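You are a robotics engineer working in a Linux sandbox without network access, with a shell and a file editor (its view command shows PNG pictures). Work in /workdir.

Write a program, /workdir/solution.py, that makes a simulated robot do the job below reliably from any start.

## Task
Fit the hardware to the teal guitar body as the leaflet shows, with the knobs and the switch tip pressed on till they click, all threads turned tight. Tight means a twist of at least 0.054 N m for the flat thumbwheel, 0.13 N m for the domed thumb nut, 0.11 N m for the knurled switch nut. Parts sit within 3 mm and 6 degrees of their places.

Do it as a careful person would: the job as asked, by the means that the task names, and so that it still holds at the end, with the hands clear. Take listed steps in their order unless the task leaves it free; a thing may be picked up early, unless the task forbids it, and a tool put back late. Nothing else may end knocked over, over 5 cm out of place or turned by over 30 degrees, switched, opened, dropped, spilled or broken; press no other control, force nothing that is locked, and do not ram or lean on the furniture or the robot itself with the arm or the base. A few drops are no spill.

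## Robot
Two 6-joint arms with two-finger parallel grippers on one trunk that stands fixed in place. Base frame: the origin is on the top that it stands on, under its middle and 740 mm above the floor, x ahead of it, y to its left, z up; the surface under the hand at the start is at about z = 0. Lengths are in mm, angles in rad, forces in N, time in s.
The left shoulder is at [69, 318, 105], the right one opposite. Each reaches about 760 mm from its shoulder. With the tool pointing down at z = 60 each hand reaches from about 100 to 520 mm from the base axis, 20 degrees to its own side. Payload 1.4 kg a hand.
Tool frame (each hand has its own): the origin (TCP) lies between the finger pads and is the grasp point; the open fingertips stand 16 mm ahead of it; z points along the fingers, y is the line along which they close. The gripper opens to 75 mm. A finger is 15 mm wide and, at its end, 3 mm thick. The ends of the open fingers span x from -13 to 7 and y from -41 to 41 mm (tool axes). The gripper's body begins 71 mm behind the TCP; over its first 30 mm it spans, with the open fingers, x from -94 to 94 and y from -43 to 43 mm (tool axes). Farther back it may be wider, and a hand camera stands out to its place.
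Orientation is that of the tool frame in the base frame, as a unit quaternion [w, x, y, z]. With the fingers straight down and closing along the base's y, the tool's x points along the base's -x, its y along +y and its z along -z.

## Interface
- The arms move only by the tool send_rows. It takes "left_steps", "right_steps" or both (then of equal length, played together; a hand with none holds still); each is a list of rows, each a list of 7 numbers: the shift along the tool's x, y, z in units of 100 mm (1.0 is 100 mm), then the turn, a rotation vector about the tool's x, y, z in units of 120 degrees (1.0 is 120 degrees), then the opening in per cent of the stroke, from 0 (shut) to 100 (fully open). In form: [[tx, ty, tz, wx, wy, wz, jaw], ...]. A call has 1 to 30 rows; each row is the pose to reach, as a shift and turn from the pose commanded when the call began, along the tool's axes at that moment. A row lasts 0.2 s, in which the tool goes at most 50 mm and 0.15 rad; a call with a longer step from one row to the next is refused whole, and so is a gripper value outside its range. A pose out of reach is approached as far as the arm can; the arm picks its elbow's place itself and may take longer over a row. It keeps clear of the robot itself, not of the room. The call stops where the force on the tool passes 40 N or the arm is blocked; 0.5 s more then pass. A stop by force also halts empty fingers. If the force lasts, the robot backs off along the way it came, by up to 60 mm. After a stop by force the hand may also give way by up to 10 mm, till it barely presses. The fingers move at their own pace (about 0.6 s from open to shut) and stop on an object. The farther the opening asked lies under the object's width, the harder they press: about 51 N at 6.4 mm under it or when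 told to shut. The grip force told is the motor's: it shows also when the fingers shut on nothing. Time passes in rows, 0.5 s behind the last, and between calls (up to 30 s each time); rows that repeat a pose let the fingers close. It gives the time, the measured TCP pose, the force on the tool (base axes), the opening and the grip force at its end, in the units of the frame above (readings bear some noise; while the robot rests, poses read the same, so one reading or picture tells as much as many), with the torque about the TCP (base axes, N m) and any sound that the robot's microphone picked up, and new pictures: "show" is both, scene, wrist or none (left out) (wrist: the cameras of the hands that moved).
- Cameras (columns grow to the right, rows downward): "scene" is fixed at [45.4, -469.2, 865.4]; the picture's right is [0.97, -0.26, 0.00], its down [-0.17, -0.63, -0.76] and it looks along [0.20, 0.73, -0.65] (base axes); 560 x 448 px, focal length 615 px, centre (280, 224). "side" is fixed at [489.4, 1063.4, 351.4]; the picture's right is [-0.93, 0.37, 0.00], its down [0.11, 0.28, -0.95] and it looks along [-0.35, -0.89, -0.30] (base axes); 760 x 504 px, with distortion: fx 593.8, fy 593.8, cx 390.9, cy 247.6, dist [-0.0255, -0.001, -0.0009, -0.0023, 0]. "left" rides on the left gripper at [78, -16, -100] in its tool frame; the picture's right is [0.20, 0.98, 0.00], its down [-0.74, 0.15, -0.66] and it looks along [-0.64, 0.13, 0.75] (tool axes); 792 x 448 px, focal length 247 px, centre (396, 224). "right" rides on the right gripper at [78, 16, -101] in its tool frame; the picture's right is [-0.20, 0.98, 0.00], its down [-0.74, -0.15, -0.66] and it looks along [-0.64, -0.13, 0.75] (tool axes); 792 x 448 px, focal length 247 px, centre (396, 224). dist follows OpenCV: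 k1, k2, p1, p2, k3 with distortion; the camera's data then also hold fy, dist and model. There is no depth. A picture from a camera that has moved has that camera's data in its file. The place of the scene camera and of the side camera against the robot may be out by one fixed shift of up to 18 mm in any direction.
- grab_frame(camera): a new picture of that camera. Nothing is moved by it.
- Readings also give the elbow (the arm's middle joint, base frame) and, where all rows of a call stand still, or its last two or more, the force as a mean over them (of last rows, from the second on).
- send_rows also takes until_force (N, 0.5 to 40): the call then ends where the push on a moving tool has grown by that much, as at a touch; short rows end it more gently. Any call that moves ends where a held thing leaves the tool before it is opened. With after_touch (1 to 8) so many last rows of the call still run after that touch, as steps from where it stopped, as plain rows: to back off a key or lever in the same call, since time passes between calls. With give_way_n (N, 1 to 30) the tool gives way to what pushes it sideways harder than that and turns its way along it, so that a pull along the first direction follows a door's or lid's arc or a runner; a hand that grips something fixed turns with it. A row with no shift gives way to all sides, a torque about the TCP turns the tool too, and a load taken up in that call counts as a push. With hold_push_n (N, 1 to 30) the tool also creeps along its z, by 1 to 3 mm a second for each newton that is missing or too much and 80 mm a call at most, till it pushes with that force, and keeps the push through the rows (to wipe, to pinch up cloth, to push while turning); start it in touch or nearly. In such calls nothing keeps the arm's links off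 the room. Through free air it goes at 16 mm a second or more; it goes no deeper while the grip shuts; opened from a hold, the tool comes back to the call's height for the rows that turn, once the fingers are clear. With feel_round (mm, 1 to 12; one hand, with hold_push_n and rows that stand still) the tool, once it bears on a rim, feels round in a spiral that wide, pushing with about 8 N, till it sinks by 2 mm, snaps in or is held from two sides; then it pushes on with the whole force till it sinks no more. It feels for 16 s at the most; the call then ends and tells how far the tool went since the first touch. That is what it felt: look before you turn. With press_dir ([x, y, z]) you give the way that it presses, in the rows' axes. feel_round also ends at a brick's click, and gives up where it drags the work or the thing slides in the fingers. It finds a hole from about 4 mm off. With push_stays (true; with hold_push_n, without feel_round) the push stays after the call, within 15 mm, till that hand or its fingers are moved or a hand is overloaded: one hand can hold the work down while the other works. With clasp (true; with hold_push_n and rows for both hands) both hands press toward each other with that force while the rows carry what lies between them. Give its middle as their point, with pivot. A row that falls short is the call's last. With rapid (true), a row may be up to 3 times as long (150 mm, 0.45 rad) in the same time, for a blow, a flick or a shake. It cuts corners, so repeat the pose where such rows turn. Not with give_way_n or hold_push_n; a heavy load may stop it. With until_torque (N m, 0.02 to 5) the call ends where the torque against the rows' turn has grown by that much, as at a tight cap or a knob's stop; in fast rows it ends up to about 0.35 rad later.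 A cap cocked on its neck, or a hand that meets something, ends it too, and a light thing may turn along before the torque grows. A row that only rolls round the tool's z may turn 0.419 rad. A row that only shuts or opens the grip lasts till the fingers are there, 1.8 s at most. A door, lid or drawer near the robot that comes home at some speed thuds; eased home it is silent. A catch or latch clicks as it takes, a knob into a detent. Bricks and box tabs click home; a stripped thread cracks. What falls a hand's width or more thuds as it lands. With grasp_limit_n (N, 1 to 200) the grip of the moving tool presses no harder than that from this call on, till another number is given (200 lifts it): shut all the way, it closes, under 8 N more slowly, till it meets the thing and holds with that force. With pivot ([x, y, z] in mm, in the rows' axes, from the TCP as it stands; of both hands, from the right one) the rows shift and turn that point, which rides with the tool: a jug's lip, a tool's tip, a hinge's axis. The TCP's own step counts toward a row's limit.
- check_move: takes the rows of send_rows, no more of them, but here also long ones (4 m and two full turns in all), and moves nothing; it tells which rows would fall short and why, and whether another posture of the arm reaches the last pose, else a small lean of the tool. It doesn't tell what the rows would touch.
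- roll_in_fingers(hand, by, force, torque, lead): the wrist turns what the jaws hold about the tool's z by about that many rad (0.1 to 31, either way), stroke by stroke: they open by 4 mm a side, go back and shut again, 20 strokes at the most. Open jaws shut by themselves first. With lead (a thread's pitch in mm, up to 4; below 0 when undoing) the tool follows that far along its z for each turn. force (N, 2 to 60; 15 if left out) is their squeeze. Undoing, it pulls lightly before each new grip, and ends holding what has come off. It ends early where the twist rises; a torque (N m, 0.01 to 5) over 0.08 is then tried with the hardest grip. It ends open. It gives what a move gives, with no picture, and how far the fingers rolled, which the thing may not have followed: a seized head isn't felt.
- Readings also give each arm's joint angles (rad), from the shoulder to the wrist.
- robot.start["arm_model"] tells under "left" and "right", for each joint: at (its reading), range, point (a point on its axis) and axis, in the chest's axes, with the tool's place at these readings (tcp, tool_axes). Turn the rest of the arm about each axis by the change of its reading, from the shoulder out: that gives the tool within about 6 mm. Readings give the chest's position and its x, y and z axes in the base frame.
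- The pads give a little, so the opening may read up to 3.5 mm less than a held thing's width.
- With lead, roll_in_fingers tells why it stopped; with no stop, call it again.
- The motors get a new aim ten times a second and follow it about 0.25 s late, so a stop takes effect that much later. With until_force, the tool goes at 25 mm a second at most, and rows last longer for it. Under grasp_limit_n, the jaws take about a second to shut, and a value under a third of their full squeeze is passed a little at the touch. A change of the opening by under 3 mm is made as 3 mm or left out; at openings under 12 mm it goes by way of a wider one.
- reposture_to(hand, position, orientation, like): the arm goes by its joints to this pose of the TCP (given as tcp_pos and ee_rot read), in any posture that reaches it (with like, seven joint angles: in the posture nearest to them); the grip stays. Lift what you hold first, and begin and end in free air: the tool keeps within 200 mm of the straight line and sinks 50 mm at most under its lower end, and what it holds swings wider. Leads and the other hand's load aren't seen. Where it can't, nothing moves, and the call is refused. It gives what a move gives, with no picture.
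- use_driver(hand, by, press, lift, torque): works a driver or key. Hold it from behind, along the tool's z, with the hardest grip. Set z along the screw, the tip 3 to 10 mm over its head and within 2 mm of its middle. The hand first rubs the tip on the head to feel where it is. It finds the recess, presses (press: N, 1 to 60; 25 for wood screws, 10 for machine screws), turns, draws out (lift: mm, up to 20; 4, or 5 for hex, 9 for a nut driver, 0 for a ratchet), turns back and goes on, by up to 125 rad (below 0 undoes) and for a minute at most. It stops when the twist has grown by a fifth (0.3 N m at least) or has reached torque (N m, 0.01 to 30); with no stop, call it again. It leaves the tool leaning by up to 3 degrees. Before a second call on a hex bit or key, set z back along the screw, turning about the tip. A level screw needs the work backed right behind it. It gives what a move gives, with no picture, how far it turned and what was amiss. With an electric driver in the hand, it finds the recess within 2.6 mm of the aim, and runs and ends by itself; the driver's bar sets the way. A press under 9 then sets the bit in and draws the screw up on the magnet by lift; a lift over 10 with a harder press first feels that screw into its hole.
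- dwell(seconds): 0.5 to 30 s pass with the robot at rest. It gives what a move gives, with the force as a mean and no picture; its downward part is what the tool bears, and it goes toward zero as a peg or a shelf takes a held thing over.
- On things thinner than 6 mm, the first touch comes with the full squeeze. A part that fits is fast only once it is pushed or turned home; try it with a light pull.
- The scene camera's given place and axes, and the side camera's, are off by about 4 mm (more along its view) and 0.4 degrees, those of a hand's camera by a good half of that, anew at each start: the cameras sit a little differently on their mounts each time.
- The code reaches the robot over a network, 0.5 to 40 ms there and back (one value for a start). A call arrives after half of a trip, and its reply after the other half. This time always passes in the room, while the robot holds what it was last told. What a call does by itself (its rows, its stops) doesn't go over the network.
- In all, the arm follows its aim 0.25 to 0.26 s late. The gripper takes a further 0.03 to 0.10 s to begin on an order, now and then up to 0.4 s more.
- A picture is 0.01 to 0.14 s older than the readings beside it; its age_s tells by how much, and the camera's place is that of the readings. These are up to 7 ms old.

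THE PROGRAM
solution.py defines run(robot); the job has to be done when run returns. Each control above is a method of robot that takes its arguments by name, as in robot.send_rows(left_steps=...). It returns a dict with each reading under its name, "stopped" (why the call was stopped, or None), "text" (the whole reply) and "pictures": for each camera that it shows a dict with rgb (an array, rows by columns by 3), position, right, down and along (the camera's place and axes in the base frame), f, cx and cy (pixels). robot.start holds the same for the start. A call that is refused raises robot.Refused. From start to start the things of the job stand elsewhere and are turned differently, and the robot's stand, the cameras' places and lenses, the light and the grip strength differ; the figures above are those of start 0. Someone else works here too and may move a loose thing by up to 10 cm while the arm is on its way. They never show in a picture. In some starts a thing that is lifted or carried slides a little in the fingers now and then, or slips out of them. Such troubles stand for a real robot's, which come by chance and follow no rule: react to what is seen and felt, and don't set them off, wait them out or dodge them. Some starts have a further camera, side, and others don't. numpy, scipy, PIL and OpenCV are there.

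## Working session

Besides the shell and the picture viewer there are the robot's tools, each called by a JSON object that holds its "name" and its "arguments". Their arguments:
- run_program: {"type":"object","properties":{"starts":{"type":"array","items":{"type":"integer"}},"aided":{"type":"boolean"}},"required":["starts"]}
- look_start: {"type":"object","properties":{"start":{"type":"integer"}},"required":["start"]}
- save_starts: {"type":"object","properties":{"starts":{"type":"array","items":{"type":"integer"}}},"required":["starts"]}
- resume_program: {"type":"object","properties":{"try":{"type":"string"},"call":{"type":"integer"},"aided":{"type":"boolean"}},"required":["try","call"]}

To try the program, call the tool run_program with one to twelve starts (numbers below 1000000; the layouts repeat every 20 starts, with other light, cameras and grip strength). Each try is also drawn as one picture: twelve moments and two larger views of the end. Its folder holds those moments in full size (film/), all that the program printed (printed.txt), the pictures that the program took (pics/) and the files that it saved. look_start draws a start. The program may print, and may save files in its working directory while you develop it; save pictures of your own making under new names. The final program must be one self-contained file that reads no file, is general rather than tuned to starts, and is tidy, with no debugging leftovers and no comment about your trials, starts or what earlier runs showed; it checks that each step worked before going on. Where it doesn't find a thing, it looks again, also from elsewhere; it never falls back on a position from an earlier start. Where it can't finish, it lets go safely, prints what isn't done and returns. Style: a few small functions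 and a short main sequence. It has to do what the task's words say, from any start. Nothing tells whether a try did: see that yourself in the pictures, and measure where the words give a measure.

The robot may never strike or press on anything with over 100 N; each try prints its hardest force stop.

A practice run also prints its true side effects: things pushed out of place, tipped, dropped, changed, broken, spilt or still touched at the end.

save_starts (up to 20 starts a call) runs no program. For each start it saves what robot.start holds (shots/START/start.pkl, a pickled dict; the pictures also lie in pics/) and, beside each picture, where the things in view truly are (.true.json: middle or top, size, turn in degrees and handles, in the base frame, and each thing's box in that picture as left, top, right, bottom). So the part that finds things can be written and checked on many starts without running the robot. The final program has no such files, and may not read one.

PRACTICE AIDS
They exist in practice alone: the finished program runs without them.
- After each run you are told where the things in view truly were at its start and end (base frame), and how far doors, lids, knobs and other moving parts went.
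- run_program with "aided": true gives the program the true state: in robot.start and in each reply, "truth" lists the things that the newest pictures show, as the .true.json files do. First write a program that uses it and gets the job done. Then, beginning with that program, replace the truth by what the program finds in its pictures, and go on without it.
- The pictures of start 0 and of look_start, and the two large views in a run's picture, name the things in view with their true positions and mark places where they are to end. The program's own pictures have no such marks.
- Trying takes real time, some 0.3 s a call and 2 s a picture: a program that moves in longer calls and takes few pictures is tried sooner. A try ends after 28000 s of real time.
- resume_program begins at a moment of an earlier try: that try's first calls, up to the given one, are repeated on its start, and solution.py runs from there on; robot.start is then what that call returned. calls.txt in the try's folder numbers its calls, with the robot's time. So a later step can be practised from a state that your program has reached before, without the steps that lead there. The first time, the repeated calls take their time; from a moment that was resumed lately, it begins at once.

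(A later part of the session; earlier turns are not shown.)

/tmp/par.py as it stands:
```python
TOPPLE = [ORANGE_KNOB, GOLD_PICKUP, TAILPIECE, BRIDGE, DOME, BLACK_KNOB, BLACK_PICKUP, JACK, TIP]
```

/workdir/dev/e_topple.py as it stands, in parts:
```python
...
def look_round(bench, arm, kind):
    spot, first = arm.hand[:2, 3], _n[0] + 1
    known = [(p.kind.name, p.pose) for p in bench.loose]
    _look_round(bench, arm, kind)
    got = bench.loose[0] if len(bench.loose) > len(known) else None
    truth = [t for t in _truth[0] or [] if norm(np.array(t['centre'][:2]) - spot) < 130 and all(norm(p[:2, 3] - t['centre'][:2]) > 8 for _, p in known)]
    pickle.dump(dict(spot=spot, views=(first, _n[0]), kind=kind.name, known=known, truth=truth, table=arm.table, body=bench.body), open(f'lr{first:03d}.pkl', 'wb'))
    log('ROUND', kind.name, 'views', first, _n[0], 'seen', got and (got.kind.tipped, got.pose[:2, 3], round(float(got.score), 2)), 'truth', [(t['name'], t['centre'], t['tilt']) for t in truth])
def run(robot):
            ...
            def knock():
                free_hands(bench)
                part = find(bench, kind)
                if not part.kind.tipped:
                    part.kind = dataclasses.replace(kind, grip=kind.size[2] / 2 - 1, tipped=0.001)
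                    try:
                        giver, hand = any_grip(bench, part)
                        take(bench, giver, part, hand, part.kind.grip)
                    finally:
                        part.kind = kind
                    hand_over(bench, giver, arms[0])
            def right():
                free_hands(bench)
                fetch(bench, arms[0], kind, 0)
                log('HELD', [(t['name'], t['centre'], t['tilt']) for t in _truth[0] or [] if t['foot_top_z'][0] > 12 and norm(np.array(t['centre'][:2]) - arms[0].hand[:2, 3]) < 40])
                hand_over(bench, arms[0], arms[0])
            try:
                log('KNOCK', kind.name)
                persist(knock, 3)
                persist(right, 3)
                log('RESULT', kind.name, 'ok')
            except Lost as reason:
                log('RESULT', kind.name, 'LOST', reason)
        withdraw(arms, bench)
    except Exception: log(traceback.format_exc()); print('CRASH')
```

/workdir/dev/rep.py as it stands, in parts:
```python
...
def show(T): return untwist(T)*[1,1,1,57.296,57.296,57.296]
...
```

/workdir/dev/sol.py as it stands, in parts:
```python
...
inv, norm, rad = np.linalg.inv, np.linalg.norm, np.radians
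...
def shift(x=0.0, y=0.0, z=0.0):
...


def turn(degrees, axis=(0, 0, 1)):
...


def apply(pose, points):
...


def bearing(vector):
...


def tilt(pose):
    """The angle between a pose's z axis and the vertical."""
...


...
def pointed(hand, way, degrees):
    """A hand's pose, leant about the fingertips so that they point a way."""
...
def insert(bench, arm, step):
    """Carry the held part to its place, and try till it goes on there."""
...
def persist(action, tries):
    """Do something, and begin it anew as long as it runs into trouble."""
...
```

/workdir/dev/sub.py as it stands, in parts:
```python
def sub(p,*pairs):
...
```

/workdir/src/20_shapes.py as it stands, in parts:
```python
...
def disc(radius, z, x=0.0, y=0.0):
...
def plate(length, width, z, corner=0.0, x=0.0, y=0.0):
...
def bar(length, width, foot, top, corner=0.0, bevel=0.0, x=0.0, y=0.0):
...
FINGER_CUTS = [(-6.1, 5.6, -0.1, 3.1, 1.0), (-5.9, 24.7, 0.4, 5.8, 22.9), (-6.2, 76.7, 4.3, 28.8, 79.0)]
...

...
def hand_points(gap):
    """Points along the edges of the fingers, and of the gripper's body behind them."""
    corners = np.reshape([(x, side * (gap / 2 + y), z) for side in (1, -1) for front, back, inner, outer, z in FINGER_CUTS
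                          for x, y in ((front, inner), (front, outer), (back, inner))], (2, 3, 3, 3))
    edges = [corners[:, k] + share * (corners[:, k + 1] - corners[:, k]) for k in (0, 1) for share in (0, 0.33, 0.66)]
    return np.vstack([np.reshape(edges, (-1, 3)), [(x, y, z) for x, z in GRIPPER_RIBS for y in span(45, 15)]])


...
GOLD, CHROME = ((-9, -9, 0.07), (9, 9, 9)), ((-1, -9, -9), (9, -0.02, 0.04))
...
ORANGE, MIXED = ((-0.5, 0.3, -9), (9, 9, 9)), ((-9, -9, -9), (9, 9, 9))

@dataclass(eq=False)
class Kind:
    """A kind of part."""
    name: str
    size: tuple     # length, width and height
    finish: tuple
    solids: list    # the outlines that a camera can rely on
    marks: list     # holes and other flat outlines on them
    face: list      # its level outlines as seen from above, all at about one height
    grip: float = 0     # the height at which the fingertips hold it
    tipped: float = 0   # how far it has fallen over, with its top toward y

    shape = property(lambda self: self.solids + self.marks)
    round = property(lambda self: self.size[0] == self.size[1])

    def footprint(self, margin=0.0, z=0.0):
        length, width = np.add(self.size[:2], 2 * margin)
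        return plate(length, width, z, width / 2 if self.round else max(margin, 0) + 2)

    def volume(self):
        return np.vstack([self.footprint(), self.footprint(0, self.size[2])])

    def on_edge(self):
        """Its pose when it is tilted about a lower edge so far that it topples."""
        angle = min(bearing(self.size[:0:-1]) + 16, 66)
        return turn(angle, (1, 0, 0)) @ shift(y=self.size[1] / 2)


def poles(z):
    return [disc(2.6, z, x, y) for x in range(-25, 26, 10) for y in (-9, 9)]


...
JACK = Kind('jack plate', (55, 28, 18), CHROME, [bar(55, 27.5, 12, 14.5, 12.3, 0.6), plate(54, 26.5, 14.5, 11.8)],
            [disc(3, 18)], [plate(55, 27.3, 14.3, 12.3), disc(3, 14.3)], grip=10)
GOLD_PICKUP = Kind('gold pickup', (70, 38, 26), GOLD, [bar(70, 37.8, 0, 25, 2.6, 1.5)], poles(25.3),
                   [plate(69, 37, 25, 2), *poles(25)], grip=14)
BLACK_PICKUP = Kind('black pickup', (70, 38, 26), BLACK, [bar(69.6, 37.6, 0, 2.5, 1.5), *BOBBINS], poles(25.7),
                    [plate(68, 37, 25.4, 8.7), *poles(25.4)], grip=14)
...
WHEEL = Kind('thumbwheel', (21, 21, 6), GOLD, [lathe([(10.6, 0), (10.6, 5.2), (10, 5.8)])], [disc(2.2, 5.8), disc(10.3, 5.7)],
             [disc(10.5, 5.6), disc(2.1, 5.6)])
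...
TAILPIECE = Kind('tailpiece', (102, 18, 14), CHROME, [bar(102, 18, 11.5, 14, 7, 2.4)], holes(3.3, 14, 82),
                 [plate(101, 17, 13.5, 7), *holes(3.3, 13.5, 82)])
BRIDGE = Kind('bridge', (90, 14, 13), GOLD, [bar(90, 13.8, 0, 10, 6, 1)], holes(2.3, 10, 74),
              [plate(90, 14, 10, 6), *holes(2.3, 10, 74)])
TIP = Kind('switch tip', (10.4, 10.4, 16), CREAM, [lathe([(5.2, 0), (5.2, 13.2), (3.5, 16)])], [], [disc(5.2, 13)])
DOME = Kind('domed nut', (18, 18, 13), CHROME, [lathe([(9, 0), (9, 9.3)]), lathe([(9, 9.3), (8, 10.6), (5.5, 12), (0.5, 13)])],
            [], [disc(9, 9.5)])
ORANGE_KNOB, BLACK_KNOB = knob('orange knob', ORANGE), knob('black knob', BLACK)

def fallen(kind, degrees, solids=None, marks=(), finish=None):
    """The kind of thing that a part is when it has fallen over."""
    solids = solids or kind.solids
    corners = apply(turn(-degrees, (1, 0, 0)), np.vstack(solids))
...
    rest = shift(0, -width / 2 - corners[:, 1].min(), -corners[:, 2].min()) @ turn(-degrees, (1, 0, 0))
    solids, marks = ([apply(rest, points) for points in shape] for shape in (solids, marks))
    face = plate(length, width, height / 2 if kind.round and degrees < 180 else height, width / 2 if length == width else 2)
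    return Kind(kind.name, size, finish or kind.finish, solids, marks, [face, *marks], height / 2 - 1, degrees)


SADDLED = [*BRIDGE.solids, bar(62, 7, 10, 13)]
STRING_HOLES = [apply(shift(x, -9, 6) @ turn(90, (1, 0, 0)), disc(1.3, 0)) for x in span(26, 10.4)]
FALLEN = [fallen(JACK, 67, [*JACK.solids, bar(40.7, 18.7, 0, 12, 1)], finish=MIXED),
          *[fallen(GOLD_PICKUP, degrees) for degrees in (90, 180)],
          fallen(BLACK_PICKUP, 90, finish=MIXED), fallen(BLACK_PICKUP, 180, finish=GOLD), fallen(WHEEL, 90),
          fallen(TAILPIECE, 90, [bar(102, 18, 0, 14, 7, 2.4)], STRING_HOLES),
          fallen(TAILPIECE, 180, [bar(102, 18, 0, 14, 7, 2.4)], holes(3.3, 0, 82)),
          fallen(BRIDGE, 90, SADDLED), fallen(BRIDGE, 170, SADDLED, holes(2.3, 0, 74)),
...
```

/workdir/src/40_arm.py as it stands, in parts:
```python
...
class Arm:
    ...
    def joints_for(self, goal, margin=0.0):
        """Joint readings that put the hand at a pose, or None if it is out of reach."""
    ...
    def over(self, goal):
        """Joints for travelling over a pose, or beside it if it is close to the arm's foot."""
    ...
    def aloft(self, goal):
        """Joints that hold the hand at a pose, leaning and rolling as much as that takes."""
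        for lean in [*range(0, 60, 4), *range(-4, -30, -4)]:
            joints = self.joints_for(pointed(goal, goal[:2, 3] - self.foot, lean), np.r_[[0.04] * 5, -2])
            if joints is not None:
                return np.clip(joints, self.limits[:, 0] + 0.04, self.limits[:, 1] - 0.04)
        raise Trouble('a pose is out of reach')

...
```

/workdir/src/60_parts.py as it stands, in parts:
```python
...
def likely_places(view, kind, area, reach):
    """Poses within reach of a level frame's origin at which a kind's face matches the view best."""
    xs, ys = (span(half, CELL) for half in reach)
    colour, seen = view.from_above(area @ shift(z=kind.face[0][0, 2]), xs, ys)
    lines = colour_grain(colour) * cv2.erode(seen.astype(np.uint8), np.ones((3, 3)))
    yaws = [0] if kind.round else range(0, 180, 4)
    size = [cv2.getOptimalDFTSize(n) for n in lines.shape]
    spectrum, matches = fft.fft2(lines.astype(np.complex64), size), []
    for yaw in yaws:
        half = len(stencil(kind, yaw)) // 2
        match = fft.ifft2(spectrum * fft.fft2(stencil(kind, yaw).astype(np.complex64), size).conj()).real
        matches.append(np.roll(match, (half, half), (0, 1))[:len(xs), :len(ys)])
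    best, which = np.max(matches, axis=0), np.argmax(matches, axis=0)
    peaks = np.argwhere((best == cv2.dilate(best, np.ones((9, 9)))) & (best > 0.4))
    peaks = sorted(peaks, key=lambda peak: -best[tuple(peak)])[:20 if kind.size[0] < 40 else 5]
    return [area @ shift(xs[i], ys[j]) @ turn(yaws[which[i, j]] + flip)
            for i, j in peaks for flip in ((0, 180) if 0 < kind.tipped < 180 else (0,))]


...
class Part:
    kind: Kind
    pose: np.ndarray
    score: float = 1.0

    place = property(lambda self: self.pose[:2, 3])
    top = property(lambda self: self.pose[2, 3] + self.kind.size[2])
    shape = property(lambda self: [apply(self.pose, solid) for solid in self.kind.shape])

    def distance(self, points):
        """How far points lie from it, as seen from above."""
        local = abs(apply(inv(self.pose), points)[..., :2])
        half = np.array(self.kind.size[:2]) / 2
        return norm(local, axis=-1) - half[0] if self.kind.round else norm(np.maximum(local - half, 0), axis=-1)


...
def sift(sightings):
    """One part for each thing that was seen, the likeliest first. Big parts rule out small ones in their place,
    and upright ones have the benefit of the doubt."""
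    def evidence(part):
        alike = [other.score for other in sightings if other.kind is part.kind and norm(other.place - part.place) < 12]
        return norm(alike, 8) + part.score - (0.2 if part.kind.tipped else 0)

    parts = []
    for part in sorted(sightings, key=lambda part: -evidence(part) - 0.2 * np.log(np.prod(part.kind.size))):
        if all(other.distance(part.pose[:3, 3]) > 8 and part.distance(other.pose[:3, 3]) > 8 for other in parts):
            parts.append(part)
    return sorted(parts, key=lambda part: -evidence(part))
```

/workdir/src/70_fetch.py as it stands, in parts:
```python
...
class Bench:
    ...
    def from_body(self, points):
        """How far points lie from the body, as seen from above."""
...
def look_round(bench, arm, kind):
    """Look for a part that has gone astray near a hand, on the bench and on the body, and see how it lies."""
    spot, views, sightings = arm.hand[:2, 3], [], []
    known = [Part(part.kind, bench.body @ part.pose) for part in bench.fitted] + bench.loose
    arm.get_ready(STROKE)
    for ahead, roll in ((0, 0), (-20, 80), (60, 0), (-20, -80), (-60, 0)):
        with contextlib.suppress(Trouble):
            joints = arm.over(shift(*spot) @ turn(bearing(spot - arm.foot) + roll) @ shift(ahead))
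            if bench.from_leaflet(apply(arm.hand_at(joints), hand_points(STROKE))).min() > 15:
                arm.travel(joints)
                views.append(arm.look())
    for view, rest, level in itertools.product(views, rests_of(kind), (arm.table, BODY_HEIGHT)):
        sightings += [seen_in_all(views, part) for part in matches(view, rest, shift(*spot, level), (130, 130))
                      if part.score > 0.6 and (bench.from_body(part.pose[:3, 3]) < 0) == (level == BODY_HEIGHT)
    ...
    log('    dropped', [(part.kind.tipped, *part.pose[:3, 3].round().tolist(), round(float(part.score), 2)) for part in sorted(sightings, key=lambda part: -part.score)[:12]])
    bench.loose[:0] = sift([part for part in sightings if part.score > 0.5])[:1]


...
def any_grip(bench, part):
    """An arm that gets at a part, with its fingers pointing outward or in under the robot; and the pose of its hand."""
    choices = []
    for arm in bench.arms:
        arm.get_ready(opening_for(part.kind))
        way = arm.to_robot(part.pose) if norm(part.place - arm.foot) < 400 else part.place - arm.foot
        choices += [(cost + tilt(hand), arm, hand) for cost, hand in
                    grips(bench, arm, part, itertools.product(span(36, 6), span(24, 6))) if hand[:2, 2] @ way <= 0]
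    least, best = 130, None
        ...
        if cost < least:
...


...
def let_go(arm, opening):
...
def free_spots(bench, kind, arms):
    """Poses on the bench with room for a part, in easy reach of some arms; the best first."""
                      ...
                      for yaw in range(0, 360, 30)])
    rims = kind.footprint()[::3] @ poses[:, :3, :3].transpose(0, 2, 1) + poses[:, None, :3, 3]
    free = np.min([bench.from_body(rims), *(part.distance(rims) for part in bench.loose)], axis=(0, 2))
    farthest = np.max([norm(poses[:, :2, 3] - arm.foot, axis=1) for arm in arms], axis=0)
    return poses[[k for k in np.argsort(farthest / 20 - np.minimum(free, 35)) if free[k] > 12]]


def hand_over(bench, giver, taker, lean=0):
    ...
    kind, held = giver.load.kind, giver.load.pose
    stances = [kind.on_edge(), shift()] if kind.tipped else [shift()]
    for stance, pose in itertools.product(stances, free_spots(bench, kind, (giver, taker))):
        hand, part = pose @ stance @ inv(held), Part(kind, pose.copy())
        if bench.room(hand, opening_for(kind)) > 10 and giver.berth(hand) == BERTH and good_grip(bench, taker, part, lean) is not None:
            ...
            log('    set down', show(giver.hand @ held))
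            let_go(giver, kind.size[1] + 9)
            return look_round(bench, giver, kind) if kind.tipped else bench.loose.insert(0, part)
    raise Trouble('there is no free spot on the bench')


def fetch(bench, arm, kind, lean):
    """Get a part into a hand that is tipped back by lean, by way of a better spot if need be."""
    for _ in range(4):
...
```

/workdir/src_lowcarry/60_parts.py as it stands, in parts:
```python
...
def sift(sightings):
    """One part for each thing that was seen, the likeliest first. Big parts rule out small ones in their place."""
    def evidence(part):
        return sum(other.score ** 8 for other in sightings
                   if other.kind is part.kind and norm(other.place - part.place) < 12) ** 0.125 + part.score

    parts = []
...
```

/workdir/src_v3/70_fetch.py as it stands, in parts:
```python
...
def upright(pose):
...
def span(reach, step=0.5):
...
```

View /workdir/view/a.jpg

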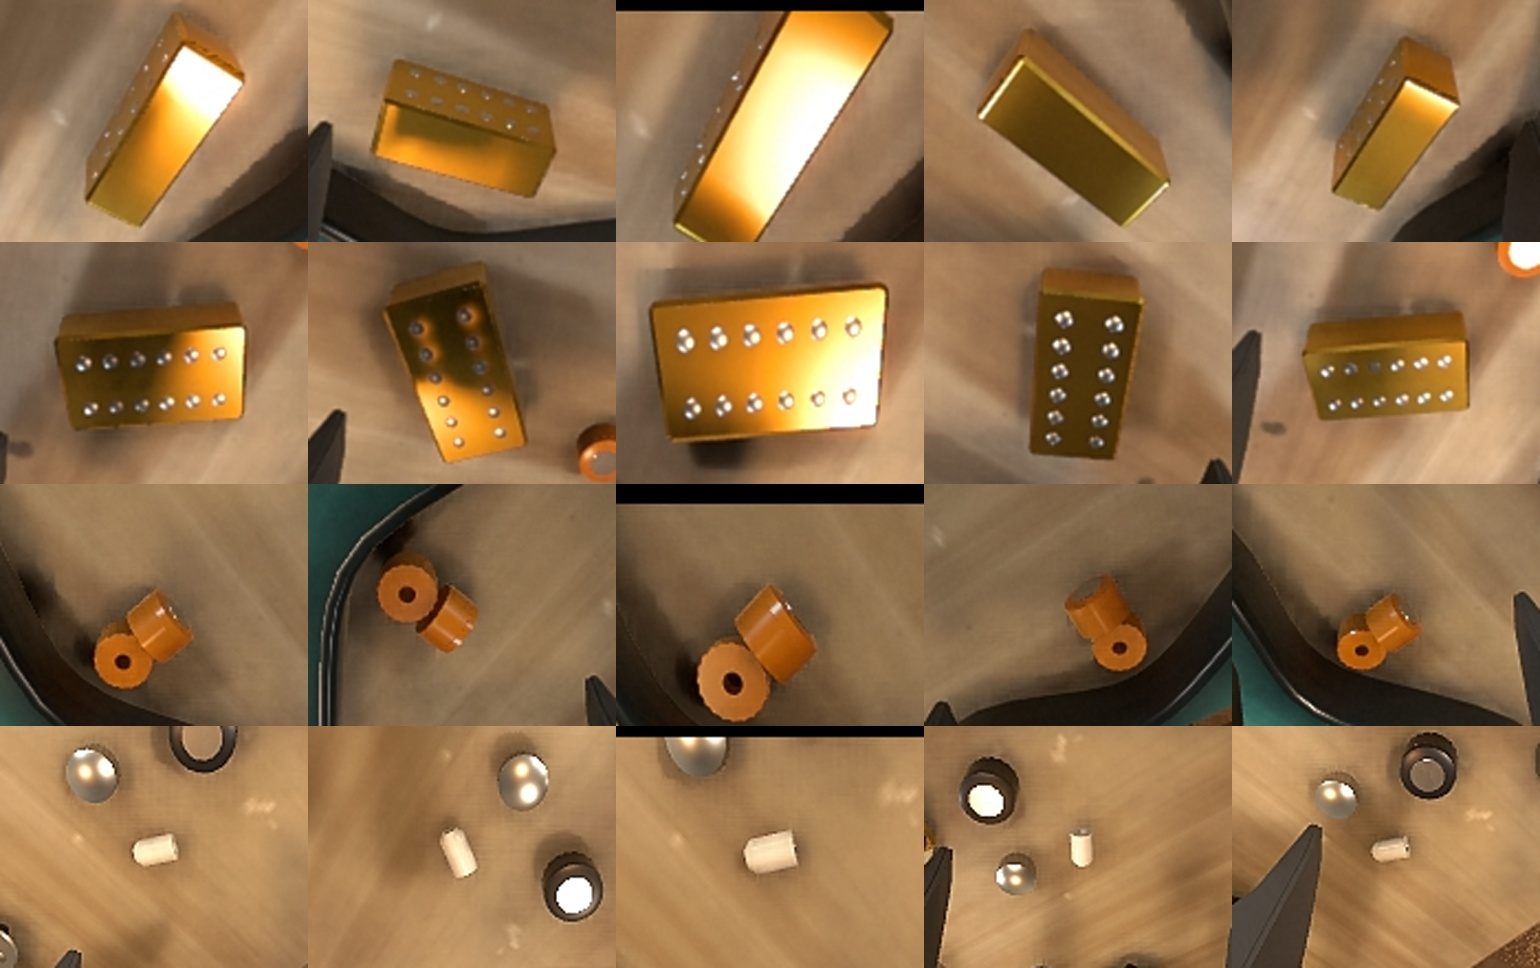

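```bash
cd /workdir/dev; cat > ed.py <<'EOF'
from sub import sub
S=lambda f:open('../src/'+f).read()
def between(f,a,b): s=S(f);i=s.index(a);return s[i:s.index(b,i)]
sub('20_shapes.py',
("GRIPPER_RIBS = [(-94, 86), (0, 86), (38, 86), (76, 86), (94, 86), (0, 125), (44, 125), (44, 170), (44, 230)]",
"GRIPPER = [(x, y, z) for x, z in ((-94, 86), (0, 86), (38, 86), (76, 86), (94, 86), (0, 125), (44, 125), (44, 170), (44, 230))\n           for y in span(45, 15)]"),
("[(x, y, z) for x, z in GRIPPER_RIBS for y in span(45, 15)]])","GRIPPER])"),
("    tipped: float = 0   # how far it has fallen over, with its top toward y\n","    tipped: float = 0   # how far it has fallen over\n"),
("""    round = property(lambda self: self.size[0] == self.size[1])
""","""    round = property(lambda self: self.size[0] == self.size[1])
    small = property(lambda self: self.size[0] < 40)
"""),
(between('20_shapes.py','    def on_edge','\n\ndef poles'),
'''    def on_edge(self):
        """Poses on an edge from which it topples: over an end if it is small, else over a side."""
        sideways = min(bearing(self.size[:0:-1]) + 14, 66)
        turns = [turn(angle, (0, 1, 0)) for angle in (70, -70)] if self.small else [turn(sideways, (1, 0, 0))]
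        return [shift(z=-apply(pose, self.volume())[:, 2].min()) @ pose for pose in turns]
'''),
(between('20_shapes.py','def fallen','\n\n@dataclass(eq=False)\nclass Step'),
'''def fallen(kind, degrees, solids=None, marks=(), finish=None):
    """The kind of thing that a part is when it has fallen over."""
    solids, rest = solids or kind.solids, turn(-degrees, (0, 1, 0) if kind.small else (1, 0, 0))
    corners = apply(rest, np.vstack(solids))
    length, width, height = size = tuple(np.ceil(np.ptp(corners, axis=0) - 0.1))
    rest = shift(*-corners.min(0) - [length / 2, width / 2, 0]) @ rest
    solids, marks = ([apply(rest, points) for points in shape] for shape in (solids, marks))
    face = plate(length, width, height / 2 if kind.small and degrees < 180 else height, width / 2 if length == width else 2)
    return Kind(kind.name, size, finish or kind.finish, solids, marks, [face, *marks], 0 if kind.small else height / 2 - 1, degrees)


FALLEN = [fallen(JACK, 67, [*JACK.solids, bar(40.7, 18.7, 0, 12, 1)], finish=MIXED),
          fallen(GOLD_PICKUP, 90), fallen(GOLD_PICKUP, 180),
          fallen(BLACK_PICKUP, 90, finish=MIXED), fallen(BLACK_PICKUP, 180, finish=GOLD),
          fallen(TAILPIECE, 90, [bar(102, 18, 0, 14, 7, 2.4)]), fallen(BRIDGE, 90, [*BRIDGE.solids, bar(62, 7, 10, 13)]),
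          *[fallen(kind, 90) for kind in (WHEEL, TIP, DOME, ORANGE_KNOB, BLACK_KNOB)], fallen(TIP, 180, marks=[disc(2, 0)]),
          *[fallen(kind, 180, marks=[disc(3.1, 0)]) for kind in (DOME, ORANGE_KNOB, BLACK_KNOB)]]
'''))
sub('40_arm.py',
("""        for lean in [*range(0, 60, 4), *range(-4, -30, -4)]:
            joints = self.joints_for(pointed(goal, goal[:2, 3] - self.foot, lean), np.r_[[0.04] * 5, -2])
""","""        for pose, lean in itertools.product((goal, upright(goal)), [*range(0, 60, 4), *range(-4, -30, -4)]):
            joints = self.joints_for(pointed(pose, goal[:2, 3] - self.foot, lean), np.r_[[0.04] * 5, -2])
"""))
sub('60_parts.py',
("[:20 if kind.size[0] < 40 else 5]","[:20 if kind.small else 5]"),
("""    top = property(lambda self: self.pose[2, 3] + self.kind.size[2])
    shape = property(lambda self: [apply(self.pose, solid) for solid in self.kind.shape])
""","""    top = property(lambda self: self.pose[2, 3] + self.kind.size[2])
    merit = property(lambda self: self.score - (0.15 if self.kind.tipped else 0))   # in doubt, a part is upright
"""),
(between('60_parts.py','    """One part for each thing','\n    parts = []'),
'''    """One part for each thing that was seen, the likeliest first. Big parts rule out small ones in their place."""
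    def evidence(part):
        return part.merit + norm([other.merit for other in sightings
                                  if other.kind is part.kind and norm(other.place - part.place) < 12], 8)
'''))
sub('70_fetch.py',
("    bench.loose[:0] = sift([part for part in sightings if part.score > 0.5])[:1]\n",
 "    bench.loose[:0] = sorted((part for part in sightings if part.score > 0.5), key=lambda part: -part.merit)[:1]\n"),
("""    \"\"\"An arm that gets at a part, with its fingers pointing outward or in under the robot; and the pose of its hand.\"\"\"
    choices = []
""","""    \"\"\"An arm that gets at a part, with its fingers pointing outward or in under the robot; and the pose of its hand.
    A small part that has fallen over is taken aslant, so that the hand can swing it upright.\"\"\"
    choices, slant = [], 36 if part.kind.tipped and part.kind.small else 0
"""),
("choices += [(cost + tilt(hand), arm, hand)","choices += [(cost + abs(tilt(hand) - slant), arm, hand)"),
("""    rims = kind.footprint()[::3] @ poses[:, :3, :3].transpose(0, 2, 1) + poses[:, None, :3, 3]
    free = np.min([bench.from_body(rims), *(part.distance(rims) for part in bench.loose)], axis=(0, 2))
""","""    sole = kind.footprint()[::3]
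    soles = np.array([apply(pose, np.vstack([sole, sole * [0.5, 1, 1], sole * [0, 1, 1]])) for pose in poses])
    free = np.min([bench.from_body(soles[:, :len(sole)]).min(1), *(part.distance(soles).min(1) for part in bench.loose)], axis=0)
"""),
("""    stances = [kind.on_edge(), shift()] if kind.tipped else [shift()]
    for stance, pose in itertools.product(stances, free_spots(bench, kind, (giver, taker))):
""","""    stances = [pose for pose in kind.on_edge() if kind.tipped and apply(pose @ inv(held), GRIPPER)[:, 2].min() > 2]
    for stance, pose in itertools.product([*stances, shift()], free_spots(bench, kind, (giver, taker))):
"""),
("""            let_go(giver, kind.size[1] + 9)
            return look_round(bench, giver, kind) if kind.tipped else bench.loose.insert(0, part)
""","""            bench.loose.insert(0, part)
            let_go(giver, kind.size[1] + 9)
            if kind.tipped:
                look_round(bench, giver, bench.loose.pop(0).kind)
            return
"""))
EOF
python3 ed.py; grep -n "\.shape\b" ../src/[5-9]*.py | grep -v "kind.shape" ; python3 build.py; python3 - <<'EOF'
from rep import *
for k in FALLEN: print(k.name,k.tipped,[float(x) for x in k.size],k.round,k.grip,np.vstack(k.solids).min(0),np.vstack(k.solids).max(0),[show(p) for p in k.on_edge()][:1])
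EOF
```

```text
../src/50_body.py:17:        i, j = np.unravel_index(match.argmax(), match.shape)
../src/60_parts.py:26:    size = [cv2.getOptimalDFTSize(n) for n in lines.shape]
../src/70_fetch.py:29:                          np.shape(points)[:-1])
jack plate 67 [55.0, 23.0, 27.0] False 12.5 [-27.5 -11.5   0. ] [27.5  10.68 26.69] [array([ 0.  ,  0.  ,  9.35, 54.43,  0.  ,  0.  ])]
gold pickup 90 [70.0, 25.0, 38.0] False 18.0 [-35.  -12.5   0. ] [35.  12.5 37.8] [array([ 0.  ,  0.  ,  9.19, 47.34,  0.  ,  0.  ])]
gold pickup 180 [70.0, 38.0, 25.0] False 11.5 [-35. -19.   0.] [35.  18.8 25. ] [array([ 0.  ,  0.  , 17.36, 66.  ,  0.  ,  0.  ])]
black pickup 90 [70.0, 26.0, 38.0] False 18.0 [-35. -13.   0.] [34.6 12.3 37.6] [array([ 0.  ,  0.  ,  9.72, 48.38,  0.  ,  0.  ])]
black pickup 180 [70.0, 38.0, 26.0] False 12.0 [-35. -19.   0.] [34.6 18.6 25.3] [array([ 0.  ,  0.  , 17.36, 66.  ,  0.  ,  0.  ])]
tailpiece 90 [102.0, 14.0, 18.0] False 8.0 [-51.  -7.   0.] [51.  7. 18.] [array([ 0.  ,  0.  ,  5.51, 51.88,  0.  ,  0.  ])]
bridge 90 [90.0, 13.0, 14.0] False 6.0 [-45.   -6.5   0. ] [45.   6.5 13.8] [array([ 0.  ,  0.  ,  5.44, 56.88,  0.  ,  0.  ])]
thumbwheel 90 [6.0, 21.0, 22.0] False 0 [ -3.  -10.5   0. ] [ 2.8  10.58 21.2 ] [array([ 0.  ,  0.  ,  2.82,  0.  , 70.  ,  0.  ])]
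switch tip 90 [16.0, 11.0, 11.0] False 0 [-8.  -5.5  0. ] [ 8.    4.84 10.4 ] [array([ 0.  ,  0.  ,  7.52,  0.  , 70.  ,  0.  ])]
domed nut 90 [13.0, 18.0, 18.0] False 0 [-6.5 -9.   0. ] [ 6.5  8.9 18. ] [array([ 0.  ,  0.  ,  6.11,  0.  , 70.  ,  0.  ])]
orange knob 90 [15.0, 24.0, 24.0] False 0 [ -7.5 -12.    0. ] [ 7.5  11.47 23.6 ] [array([ 0.  ,  0.  ,  7.05,  0.  , 70.  ,  0.  ])]
black knob 90 [15.0, 24.0, 24.0] False 0 [ -7.5 -12.    0. ] [ 7.5  11.47 23.6 ] [array([ 0.  ,  0.  ,  7.05,  0.  , 70.  ,  0.  ])]
switch tip 180 [11.0, 11.0, 16.0] True 0 [-5.5 -5.5  0. ] [ 4.9   4.84 16.  ] [array([ 0.  ,  0.  ,  5.17,  0.  , 70.  ,  0.  ])]
domed nut 180 [18.0, 18.0, 13.0] True 0 [-9. -9.  0.] [ 9.   8.9 13. ] [array([ 0.  ,  0.  ,  8.46,  0.  , 70.  ,  0.  ])]
orange knob 180 [24.0, 24.0, 15.0] True 0 [-12. -12.   0.] [11.6  11.47 15.  ] [array([ 0.  ,  0.  , 11.28,  0.  , 70.  ,  0.  ])]
black knob 180 [24.0, 24.0, 15.0] True 0 [-12. -12.   0.] [11.6  11.47 15.  ] [array([ 0.  ,  0.  , 11.28,  0.  , 70.  ,  0.  ])]
```

```bash
cd /workdir/dev; python3 - <<'EOF'
from sub import sub
sub('70_fetch.py',("np.vstack([sole, sole * [0.5, 1, 1], sole * [0, 1, 1]])","np.vstack([sole * [x, y, 1] for x in (1, 0.5, 0) for y in (1, 0)])"))
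sub('/workdir/dev/e_topple.py',("grip=kind.size[2] / 2 - 1,","grip=0 if kind.small else kind.size[2] / 2 - 1,"),("persist(right, 3)","persist(right, 2)"),
("all(norm(p[:2, 3] - t['centre'][:2]) > 8 for _, p in known)]","kind.name.split()[-1][:4] in t['name']]"))
EOF
echo "TOPPLE = [ORANGE_KNOB, DOME, TIP, BLACK_KNOB, BRIDGE, TAILPIECE, BLACK_PICKUP, JACK]" > /tmp/par.py; python3 build.py dbg.py /tmp/par.py e_topple.py
```

```text
(no output)
```

{"name": "run_program", "arguments": {"starts": [104,133], "aided": true}}

```text
start 104: the program ran to its end; ended at 1224 s after 942 calls; force stops 0; side effects: none; picture: runs/042_start104/film.png
truly, at the start (base frame, mm): open black pickup middle [138.0, 200.0, 13.0], turned -27.0 degrees; cream pickup ring middle [365.0, 208.0, 4.0], turned -11.0 degrees; covered gold pickup middle [286.0, 235.0, 13.0], turned 19.0 degrees; cream pickup ring middle [453.0, 217.0, 4.0], turned -12.0 degrees; saddle bridge middle [436.0, 411.0, 7.0], turned 3.0 degrees; tailpiece middle [527.0, 359.0, 7.0], turned 19.0 degrees; jack plate middle [387.0, 425.0, 9.0], turned -72.0 degrees; cream switch washer middle [364.0, 296.0, 2.0], turned -95.0 degrees; flat thumbwheel middle [278.0, 389.0, 3.0], turned -93.0 degrees; domed thumb nut middle [148.0, 370.0, 7.0], turned -81.0 degrees; flat thumbwheel middle [133.0, 323.0, 3.0], turned -66.0 degrees; domed thumb nut middle [221.0, 238.0, 7.0], turned -62.0 degrees; black knob middle [198.0, 368.0, 8.0], turned -54.0 degrees; black knob middle [393.0, 343.0, 8.0], turned -93.0 degrees; orange knob middle [211.0, 301.0, 8.0], turned -84.0 degrees; orange knob middle [254.0, 316.0, 8.0], turned -95.0 degrees
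truly, at the end (base frame, mm): open black pickup middle [316.0, 343.0, 13.0], turned 151.0 degrees; cream pickup ring middle [365.0, 208.0, 4.0], turned -11.0 degrees; covered gold pickup middle [286.0, 235.0, 13.0], turned 19.0 degrees; cream pickup ring middle [453.0, 217.0, 4.0], turned -12.0 degrees; saddle bridge middle [150.0, -59.0, 7.0], turned 61.0 degrees; tailpiece middle [127.0, 61.0, 7.0], turned -59.0 degrees; jack plate middle [242.0, 182.0, 9.0], turned 120.0 degrees; cream switch washer middle [364.0, 296.0, 2.0], turned -95.0 degrees; flat thumbwheel middle [278.0, 389.0, 3.0], turned -93.0 degrees; domed thumb nut middle [148.0, 370.0, 7.0], turned -81.0 degrees; flat thumbwheel middle [133.0, 323.0, 3.0], turned -66.0 degrees; domed thumb nut middle [205.0, 161.0, 7.0], turned -132.0 degrees; black knob middle [106.0, 101.0, 12.0], turned -119.0 degrees; black knob middle [393.0, 343.0, 8.0], turned -93.0 degrees; orange knob middle [146.0, 0.0, 12.0], turned 150.0 degrees; orange knob middle [254.0, 315.0, 8.0], turned -95.0 degrees

start 133: the program ran to its end; ended at 1018 s after 1964 calls; force stops 0; side effects: hw pickup0 is still touched; picture: runs/042_start133/film.png
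truly, at the start (base frame, mm): open black pickup middle [148.0, 227.0, 13.0], turned 12.0 degrees; cream pickup ring middle [377.0, 322.0, 4.0], turned -11.0 degrees; covered gold pickup middle [261.0, 321.0, 13.0], turned 0.0 degrees; cream pickup ring middle [474.0, 318.0, 4.0], turned -1.0 degrees; saddle bridge middle [476.0, 449.0, 7.0], turned -19.0 degrees; tailpiece middle [591.0, 473.0, 7.0], turned 10.0 degrees; jack plate middle [369.0, 520.0, 9.0], turned -85.0 degrees; cream switch washer middle [301.0, 425.0, 2.0], turned -92.0 degrees; flat thumbwheel middle [147.0, 397.0, 3.0], turned -101.0 degrees; domed thumb nut middle [261.0, 511.0, 7.0], turned -60.0 degrees; flat thumbwheel middle [178.0, 471.0, 3.0], turned -75.0 degrees; domed thumb nut middle [313.0, 367.0, 7.0], turned -75.0 degrees; black knob middle [423.0, 522.0, 8.0], turned -119.0 degrees; black knob middle [310.0, 503.0, 8.0], turned -104.0 degrees; orange knob middle [171.0, 319.0, 8.0], turned -87.0 degrees; orange knob middle [240.0, 419.0, 8.0], turned -100.0 degrees
truly, at the end (base frame, mm): open black pickup middle [207.0, 189.0, 104.0], turned 12.0 degrees; cream pickup ring middle [377.0, 322.0, 4.0], turned -11.0 degrees; covered gold pickup middle [261.0, 321.0, 13.0], turned 0.0 degrees; cream pickup ring middle [474.0, 318.0, 4.0], turned -1.0 degrees; saddle bridge middle [142.0, 7.0, 7.0], turned -117.0 degrees; tailpiece middle [601.0, 474.0, 7.0], turned 6.0 degrees; jack plate middle [369.0, 520.0, 9.0], turned -85.0 degrees; cream switch washer middle [301.0, 425.0, 2.0], turned -92.0 degrees; flat thumbwheel middle [147.0, 397.0, 3.0], turned -101.0 degrees; domed thumb nut middle [96.0, 86.0, 7.0], turned -117.0 degrees; flat thumbwheel middle [178.0,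 471.0, 3.0], turned -75.0 degrees; domed thumb nut middle [313.0, 367.0, 7.0], turned -75.0 degrees; black knob middle [423.0, 522.0, 8.0], turned -119.0 degrees; black knob middle [234.0, 485.0, 12.0], turned 4.0 degrees; orange knob middle [133.0, 128.0, 8.0], turned 160.0 degrees; orange knob middle [240.0, 419.0, 8.0], turned -100.0 degrees
```

```bash
cd /workdir/runs; for r in 042_*; do echo == $r; grep -E "KNOCK|ROUND|HELD|RESULT|TROUBLE|set down|Trace|Error" $r/log.txt | sed 's/array//; s/covered //; s/thumb //; s/  */ /g' | cut -c1-170; done
```

```text
== 042_start104
KNOCK orange knob
ROUND orange knob views 32 36 seen (0, ([217.27, 307. ]), 0.7) truth [('black knob', [198.0, 368.0, 8.0], 0), ('orange knob', [211.0, 301.0, 8.0], 0), ('orange knob', [25
TROUBLE the orange knob is no longer where it was
 set down [208.43 156.99 10.89 -54.7 -54.39 -77.03]
ROUND orange knob views 40 44 seen (90, ([210.58, 167.1 ]), 0.92) truth [('orange knob', [202.0, 168.0, 12.0], 90)]
 set down [ 149.27 0.81 3.02 0.69 0.57 -120.2 ]
ROUND orange knob views 48 52 seen (90, ([148.12, -1.65]), 0.95) truth [('orange knob', [146.0, 0.0, 12.0], 90)]
ROUND orange knob views 54 58 seen (90, ([148.21, -2.32]), 0.92) truth [('orange knob', [146.0, 0.0, 12.0], 90)]
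TROUBLE the orange knob is no longer where it was
ROUND orange knob views 60 64 seen (90, ([149.1, -1.7]), 0.96) truth [('orange knob', [146.0, 0.0, 12.0], 90)]
TROUBLE the orange knob is no longer where it was
RESULT orange knob LOST the orange knob is no longer where it was
KNOCK domed nut
 set down [ 149.41 -59.47 10.73 88.76 23.86 -125.62]
ROUND domed nut views 68 72 seen (0, ([131.67, -72.82]), 0.81) truth [('domed nut', [130.0, -71.0, 7.0], 180)]
HELD [('domed nut', [130.0, -70.0, 32.0], 179)]
 set down [209.34 160.57 4.38 -0.29 -0.09 -29.67]
RESULT domed nut ok
KNOCK switch tip
ROUND switch tip views 77 81 seen (0, ([157.74, 132.76]), 0.87) truth []
TROUBLE the switch tip is no longer where it was
 set down [151.42 119.33 8.24 -18.35 -69.1 -25.85]
ROUND switch tip views 84 88 seen (90, ([145.85, 124.1 ]), 0.92) truth []
 set down [331.2 342.14 9.53 -54.34 54.11 77.65]
ROUND switch tip views 91 95 seen (0, ([334.33, 355.59]), 0.88) truth []
HELD []
 set down [148.96 120. 0.98 -0.43 0.07 60.28]
RESULT switch tip ok
KNOCK black knob
 set down [110.73 80.58 15.76 -18.6 -68.89 -26.37]
ROUND black knob views 101 105 seen (90, ([105.28, 89.72]), 0.85) truth [('black knob', [100.0, 90.0, 12.0], 90), ('orange knob', [146.0, 0.0, 12.0], 90)]
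 set down [109.71 78.03 3.42 -0.48 0.14 30.3 ]
ROUND black knob views 108 112 seen (90, ([109.93, 81.48]), 0.89) truth [('black knob', [105.0, 81.0, 12.0], 90), ('orange knob', [146.0, 0.0, 12.0], 90)]
ROUND black knob views 114 118 seen (90, ([110.01, 81.31]), 0.86) truth [('black knob', [105.0, 81.0, 12.0], 90), ('orange knob', [146.0, 0.0, 12.0], 90)]
TROUBLE a pose is out of reach
 set down [108.62 80.83 11.57 -0.06 -70.16 -0.08]
ROUND black knob views 121 125 seen (180, ([94.19, 85.37]), 0.94) truth [('black knob', [89.0, 85.0, 8.0], 180), ('orange knob', [146.0, 0.0, 12.0], 90)]
 set down [109.14 79.86 13.26 -88.29 23.66 125.76]
ROUND black knob views 129 133 seen (90, ([111.67, 101.41]), 0.93) truth [('black knob', [106.0, 101.0, 12.0], 90), ('orange knob', [146.0, 0.0, 12.0], 90)]
ROUND black knob views 135 139 seen (90, ([110.31, 100.92]), 0.92) truth [('black knob', [106.0, 101.0, 12.0], 90), ('orange knob', [146.0, 0.0, 12.0], 90)]
TROUBLE a pose is out of reach
RESULT black knob LOST a pose is out of reach
KNOCK bridge
 set down [ 349.99 337.62 3.88 36.62 -63.6 -106.06]
ROUND bridge views 142 146 seen (90, ([337.15, 344.71]), 0.8) truth [('saddle bridge', [327.0, 345.0, 7.0], 90)]
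 set down [ 192.46 -100.03 10.39 45. -45.33 -81.69]
ROUND bridge views 149 153 seen (0, ([190.03, -98.88]), 0.77) truth [('saddle bridge', [188.0, -96.0, 7.0], 0)]
HELD [('saddle bridge', [188.0, -96.0, 31.0], 1)]
 set down [148.53 -61.01 3.29 -0.28 0.91 150.16]
RESULT bridge ok
KNOCK tailpiece
 set down [251.49 199.65 0.37 -0.54 -0.04 120.07]
ROUND tailpiece views 159 163 seen (0, ([250.99, 204. ]), 0.87) truth [('tailpiece', [243.0, 204.0, 7.0], 0)]
TROUBLE the left hand stopped in row 2 (left hand): the held thing left the tool; the commanded pose is now the measured one
ROUND tailpiece views 166 170 seen (0, ([248.87, 204.16]), 0.87) truth [('tailpiece', [240.0, 205.0, 7.0], 0)]
HELD [('tailpiece', [239.0, 207.0, 35.0], 0)]
 set down [130.37 58.94 7.24 -0.07 0.03 29.96]
RESULT tailpiece ok
KNOCK black pickup
 set down [ 336.22 341.44 1.84 1.4 -0.66 -119.98]
ROUND black pickup views 176 180 seen (0, ([334.2 , 341.45]), 0.83) truth [('open black pickup', [323.0, 345.0, 13.0], 0), ('gold pickup', [286.0, 235.0, 13.0], 0)]
HELD [('open black pickup', [322.0, 345.0, 40.0], 0)]
 set down [327.72 340.43 -0.54 0.03 -0.09 59.85]
RESULT black pickup ok
KNOCK jack plate
 set down [249.46 179.92 1.59 0.18 -0.4 -60.1 ]
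ROUND jack plate views 186 190 seen (0, ([251.45, 180.81]), 0.86) truth [('jack plate', [243.0, 182.0, 9.0], 0)]
HELD [('jack plate', [242.0, 183.0, 38.0], 0)]
 set down [250.47 179.69 1.02 -0.59 0. 120.14]
RESULT jack plate ok
== 042_start133
KNOCK orange knob
 set down [149.81 119.11 15.33 -0.28 -70.02 -0.11]
ROUND orange knob views 33 37 seen (90, ([142.12, 121.05]), 0.91) truth [('orange knob', [127.0, 125.0, 12.0], 90)]
ROUND orange knob views 39 43 seen (90, ([141.39, 126.17]), 0.93) truth [('orange knob', [127.0, 125.0, 12.0], 90)]
TROUBLE the orange knob is no longer where it was
 set down [ 150.23 1.58 11.25 88.77 24.3 -126.18]
ROUND orange knob views 46 50 seen (0, ([143.14, -3.97]), 0.96) truth [('orange knob', [134.0, -2.0, 8.0], 0)]
HELD [('orange knob', [133.0, -2.0, 37.0], 1)]
 set down [148.36 122.89 1.95 0.18 -0.06 60.09]
RESULT orange knob ok
KNOCK domed nut
 set down [131.16 59.4 12.88 -89.04 24.12 125.56]
ROUND domed nut views 56 60 seen (0, ([115.1 , 71.32]), 0.81) truth [('domed nut', [103.0, 76.0, 7.0], 180)]
HELD [('domed nut', [103.0, 77.0, 35.0], 180)]
 set down [109.6 80.97 2.92 -0.13 -0.23 -0.13]
RESULT domed nut ok
KNOCK switch tip
 set down [169.69 61.99 3.75 -0.55 0.06 179.91]
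ROUND switch tip views 66 70 seen (0, ([169.66, 64.29]), 0.88) truth []
HELD []
 set down [169.21 59.55 3.3 -0.07 0.34 179.79]
RESULT switch tip ok
KNOCK black knob
ROUND black knob views 75 79 seen (0, ([284.41, 474.37]), 0.93) truth [('black knob', [423.0, 522.0, 8.0], 0), ('black knob', [254.0, 482.0, 8.0], 0)]
TROUBLE the black knob is no longer where it was
 set down [290.38 479.96 13.72 36.65 -63.32 51.78]
ROUND black knob views 82 86 seen (90, ([279.5, 473.5]), 0.88) truth [('black knob', [250.0, 480.0, 12.0], 90), ('orange knob', [240.0, 419.0, 8.0], 0)]
 set down [268.81 480.97 4.09 0.46 -0.72 89.83]
ROUND black knob views 89 93 seen (90, ([267.28, 477.67]), 0.92) truth [('black knob', [238.0, 484.0, 12.0], 90), ('orange knob', [240.0, 419.0, 8.0], 0)]
 set down [270.45 478.29 3.43 0.34 -0.36 -89.71]
ROUND black knob views 96 100 seen (90, ([271.05, 480.4 ]), 0.89) truth [('black knob', [242.0, 485.0, 12.0], 90), ('orange knob', [240.0, 419.0, 8.0], 0)]
 set down [269.81 478.52 3.37 0.13 0.11 89.78]
ROUND black knob views 103 107 seen (90, ([267.01, 481.73]), 0.9) truth [('black knob', [238.0, 486.0, 12.0], 90), ('orange knob', [240.0, 419.0, 8.0], 0)]
 set down [269.49 479.07 3.65 -0.16 -0.2 89.94]
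ROUND black knob views 110 114 seen (90, ([266.41, 478.85]), 0.88) truth [('black knob', [236.0, 486.0, 12.0], 90), ('orange knob', [240.0, 419.0, 8.0], 0)]
TROUBLE the black knob is out of reach
ROUND black knob views 120 124 seen (90, ([263.82, 478.99]), 0.89) truth [('black knob', [234.0, 485.0, 12.0], 90), ('orange knob', [240.0, 419.0, 8.0], 0)]
TROUBLE the fingers do not get round the black knob
RESULT black knob LOST the fingers do not get round the black knob
KNOCK bridge
 set down [149.22 0.69 3.9 -0.41 0.16 150.11]
ROUND bridge views 127 131 seen (0, ([152.2 , 0.61]), 0.87) truth [('saddle bridge', [142.0, 7.0, 7.0], 0)]
HELD [('saddle bridge', [141.0, 9.0, 33.0], 1)]
 set down [147.78 -0.47 3.97 -0.67 0.81 150.13]
RESULT bridge ok
KNOCK tailpiece
ROUND tailpiece views 135 139 seen (0, ([623.98, 449.81]), 0.52) truth [('tailpiece', [591.0, 473.0, 7.0], 0)]
TROUBLE a pose is out of reach
ROUND tailpiece views 142 146 seen (0, ([622.98, 448.87]), 0.74) truth [('tailpiece', [591.0, 473.0, 7.0], 0)]
TROUBLE the tailpiece is no longer where it was
ROUND tailpiece views 149 152 seen (0, ([634.45, 451.18]), 0.95) truth [('tailpiece', [601.0, 474.0, 7.0], 0)]
TROUBLE the fingers missed the tailpiece
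RESULT tailpiece LOST the fingers missed the tailpiece
KNOCK black pickup
TROUBLE there is no free spot on the bench
TROUBLE there is no free spot on the bench
TROUBLE there is no free spot on the bench
RESULT black pickup LOST there is no free spot on the bench
KNOCK jack plate
TROUBLE there is no free spot on the bench
TROUBLE there is no free spot on the bench
TROUBLE there is no free spot on the bench
RESULT jack plate LOST there is no free spot on the bench
TROUBLE there is no free spot on the bench
TROUBLE there is no free spot on the bench
TROUBLE there is no free spot on the bench
```

```bash
cd /workdir/runs; f=042_start133/log.txt; a=$(grep -n "KNOCK tailpiece" $f | cut -d: -f1); sed -n "$a,+75p" $f | cut -c1-190 | grep -v "cpu"
```

```text
KNOCK tailpiece
  #1864 t=881.3 rows l n=2  z=124.8 Fz=-3.3 gap=23.0 
  #1865 t=882.2 rows l n=1  z=124.8 Fz=-1.2 gap=32.0 
  #1866 t=884.5 rows r n=1  z=125.5 Fz=1.0 gap=32.4 
  #1868 t=888.4 rows l n=13  z=114.9 Fz=-0.1 gap=32.0 
  #1869 t=889.8 rows l n=4  z=107.7 Fz=-1.8 gap=32.0 
  #1870 t=890.5 rows l n=1  z=93.0 Fz=0.3 gap=32.0 
  #1871 t=891.4 rows l n=1  z=143.5 Fz=1.2 gap=32.0 
  #1872 t=892.4 rows l n=1  z=131.1 Fz=2.1 gap=74.5 
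  #1873 t=896.0 rows l n=14  z=113.1 Fz=0.4 gap=74.5 
  [view 135]
  #1875 t=899.0 rows l n=11  z=109.7 Fz=-1.9 gap=74.5 
  [view 136]
  #1877 t=902.0 rows l n=11  z=107.0 Fz=0.6 gap=74.5 
  [view 137]
  #1879 t=905.0 rows l n=11  z=109.0 Fz=0.4 gap=74.5 
  [view 138]
  #1881 t=908.0 rows l n=11  z=121.3 Fz=-3.5 gap=74.5 
  [view 139]
    dropped [(0, 624.0, 450.0, 4.0, 0.52), (0, 626.0, 447.0, 4.0, 0.46), (90, 622.0, 443.0, 4.0, 0.4), (90, 683.0, 365.0, 4.0, 0.28), (90, 683.0, 365.0, 4.0, 0.26), (90, 696.0, 363.0, 3.0, 0
ROUND tailpiece views 135 139 seen (0, array([623.98, 449.81]), 0.52) truth [('tailpiece', [591.0, 473.0, 7.0], 0)]
TROUBLE a pose is out of reach
  #1883 t=912.3 rows l n=1  z=121.2 Fz=-0.6 gap=31.6 
  #1884 t=914.4 rows r n=1  z=125.5 Fz=-0.2 gap=32.4 
  #1886 t=919.4 rows l n=14  z=111.0 Fz=0.1 gap=31.6 
  #1887 t=921.1 rows l n=6  z=41.9 Fz=0.0 gap=31.6 
  [view 140]
    spot [615.28 464.35   2.62   0.11  -0.07  98.38] score 0.60 moved [-8.7  14.54] 0.6364741185650757
  #1889 t=922.3 rows l n=2  z=53.6 Fz=0.4 gap=31.6 
  #1890 t=923.6 rows l n=4  z=60.7 Fz=6.2 gap=31.6 
  #1891 t=925.5 rows l n=7  z=17.3 Fz=11.4 gap=32.0 
  #1892 t=927.1 rows l n=5 {'hold_push_n': 3} z=19.0 Fz=10.8 gap=32.0 
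  [view 141]
    part [615.25 463.18   5.33   0.    -0.    98.02] like 0.36
  #1894 t=927.9 rows l n=1  z=18.9 Fz=11.9 gap=32.0 
  #1895 t=929.0 rows l n=1  z=45.7 Fz=4.9 gap=31.6 
  #1896 t=930.0 rows l n=2  z=73.6 Fz=-2.5 gap=31.6 
  #1897 t=930.9 rows l n=1  z=81.3 Fz=-0.4 gap=74.5 
  #1898 t=931.9 rows l n=1  z=109.3 Fz=-2.8 gap=74.5 
  #1899 t=935.3 rows l n=14  z=113.6 Fz=-0.4 gap=74.5 
  [view 142]
  #1901 t=938.3 rows l n=11  z=124.4 Fz=1.4 gap=74.5 
  [view 143]
  #1903 t=941.4 rows l n=11  z=95.8 Fz=-4.1 gap=74.5 
  [view 144]
  #1905 t=942.3 rows l n=1  z=116.3 Fz=-1.4 gap=74.5 
  #1906 t=945.1 rows l n=11  z=114.5 Fz=2.2 gap=74.5 
  [view 145]
  #1908 t=948.2 rows l n=11  z=116.7 Fz=3.2 gap=74.5 
  [view 146]
    dropped [(0, 623.0, 449.0, 2.0, 0.74), (0, 625.0, 451.0, 4.0, 0.72), (90, 622.0, 451.0, 3.0, 0.68), (90, 620.0, 451.0, 3.0, 0.68), (90, 621.0, 451.0, 4.0, 0.67), (0, 625.0, 449.0, 3.0, 0
ROUND tailpiece views 142 146 seen (0, array([622.98, 448.87]), 0.74) truth [('tailpiece', [591.0, 473.0, 7.0], 0)]
TROUBLE the tailpiece is no longer where it was
  #1910 t=952.5 rows l n=1  z=118.5 Fz=-1.5 gap=32.0 
  #1911 t=954.6 rows r n=1  z=125.5 Fz=0.8 gap=32.4 
  #1913 t=959.7 rows l n=15  z=111.1 Fz=-0.2 gap=32.0 
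  #1914 t=961.4 rows l n=6  z=45.2 Fz=-0.4 gap=32.0 
  [view 147]
    spot [622.56 450.16   1.78   0.2   -0.1   97.44] score 0.95 moved [-0.42  1.3 ] -0.17108046904016305
  #1916 t=962.4 rows l n=1  z=38.5 Fz=0.7 gap=32.0 
  #1917 t=963.3 rows l n=2  z=29.1 Fz=-0.2 gap=32.0 
  #1918 t=964.2 rows l n=2  z=20.3 Fz=0.5 gap=32.0 
  #1919 t=965.7 rows l n=5 {'hold_push_n': 3} z=15.2 Fz=4.3 gap=32.0 
  [view 148]
    part [621.95 448.31   3.71   0.     0.    97.16] like 0.85
    landed True [-0.8   0.88]
  #1921 t=966.8 rows l n=2  z=15.3 Fz=0.4 gap=32.0 
  #1922 t=967.7 rows l n=2  z=19.5 Fz=0.8 gap=32.0 
```

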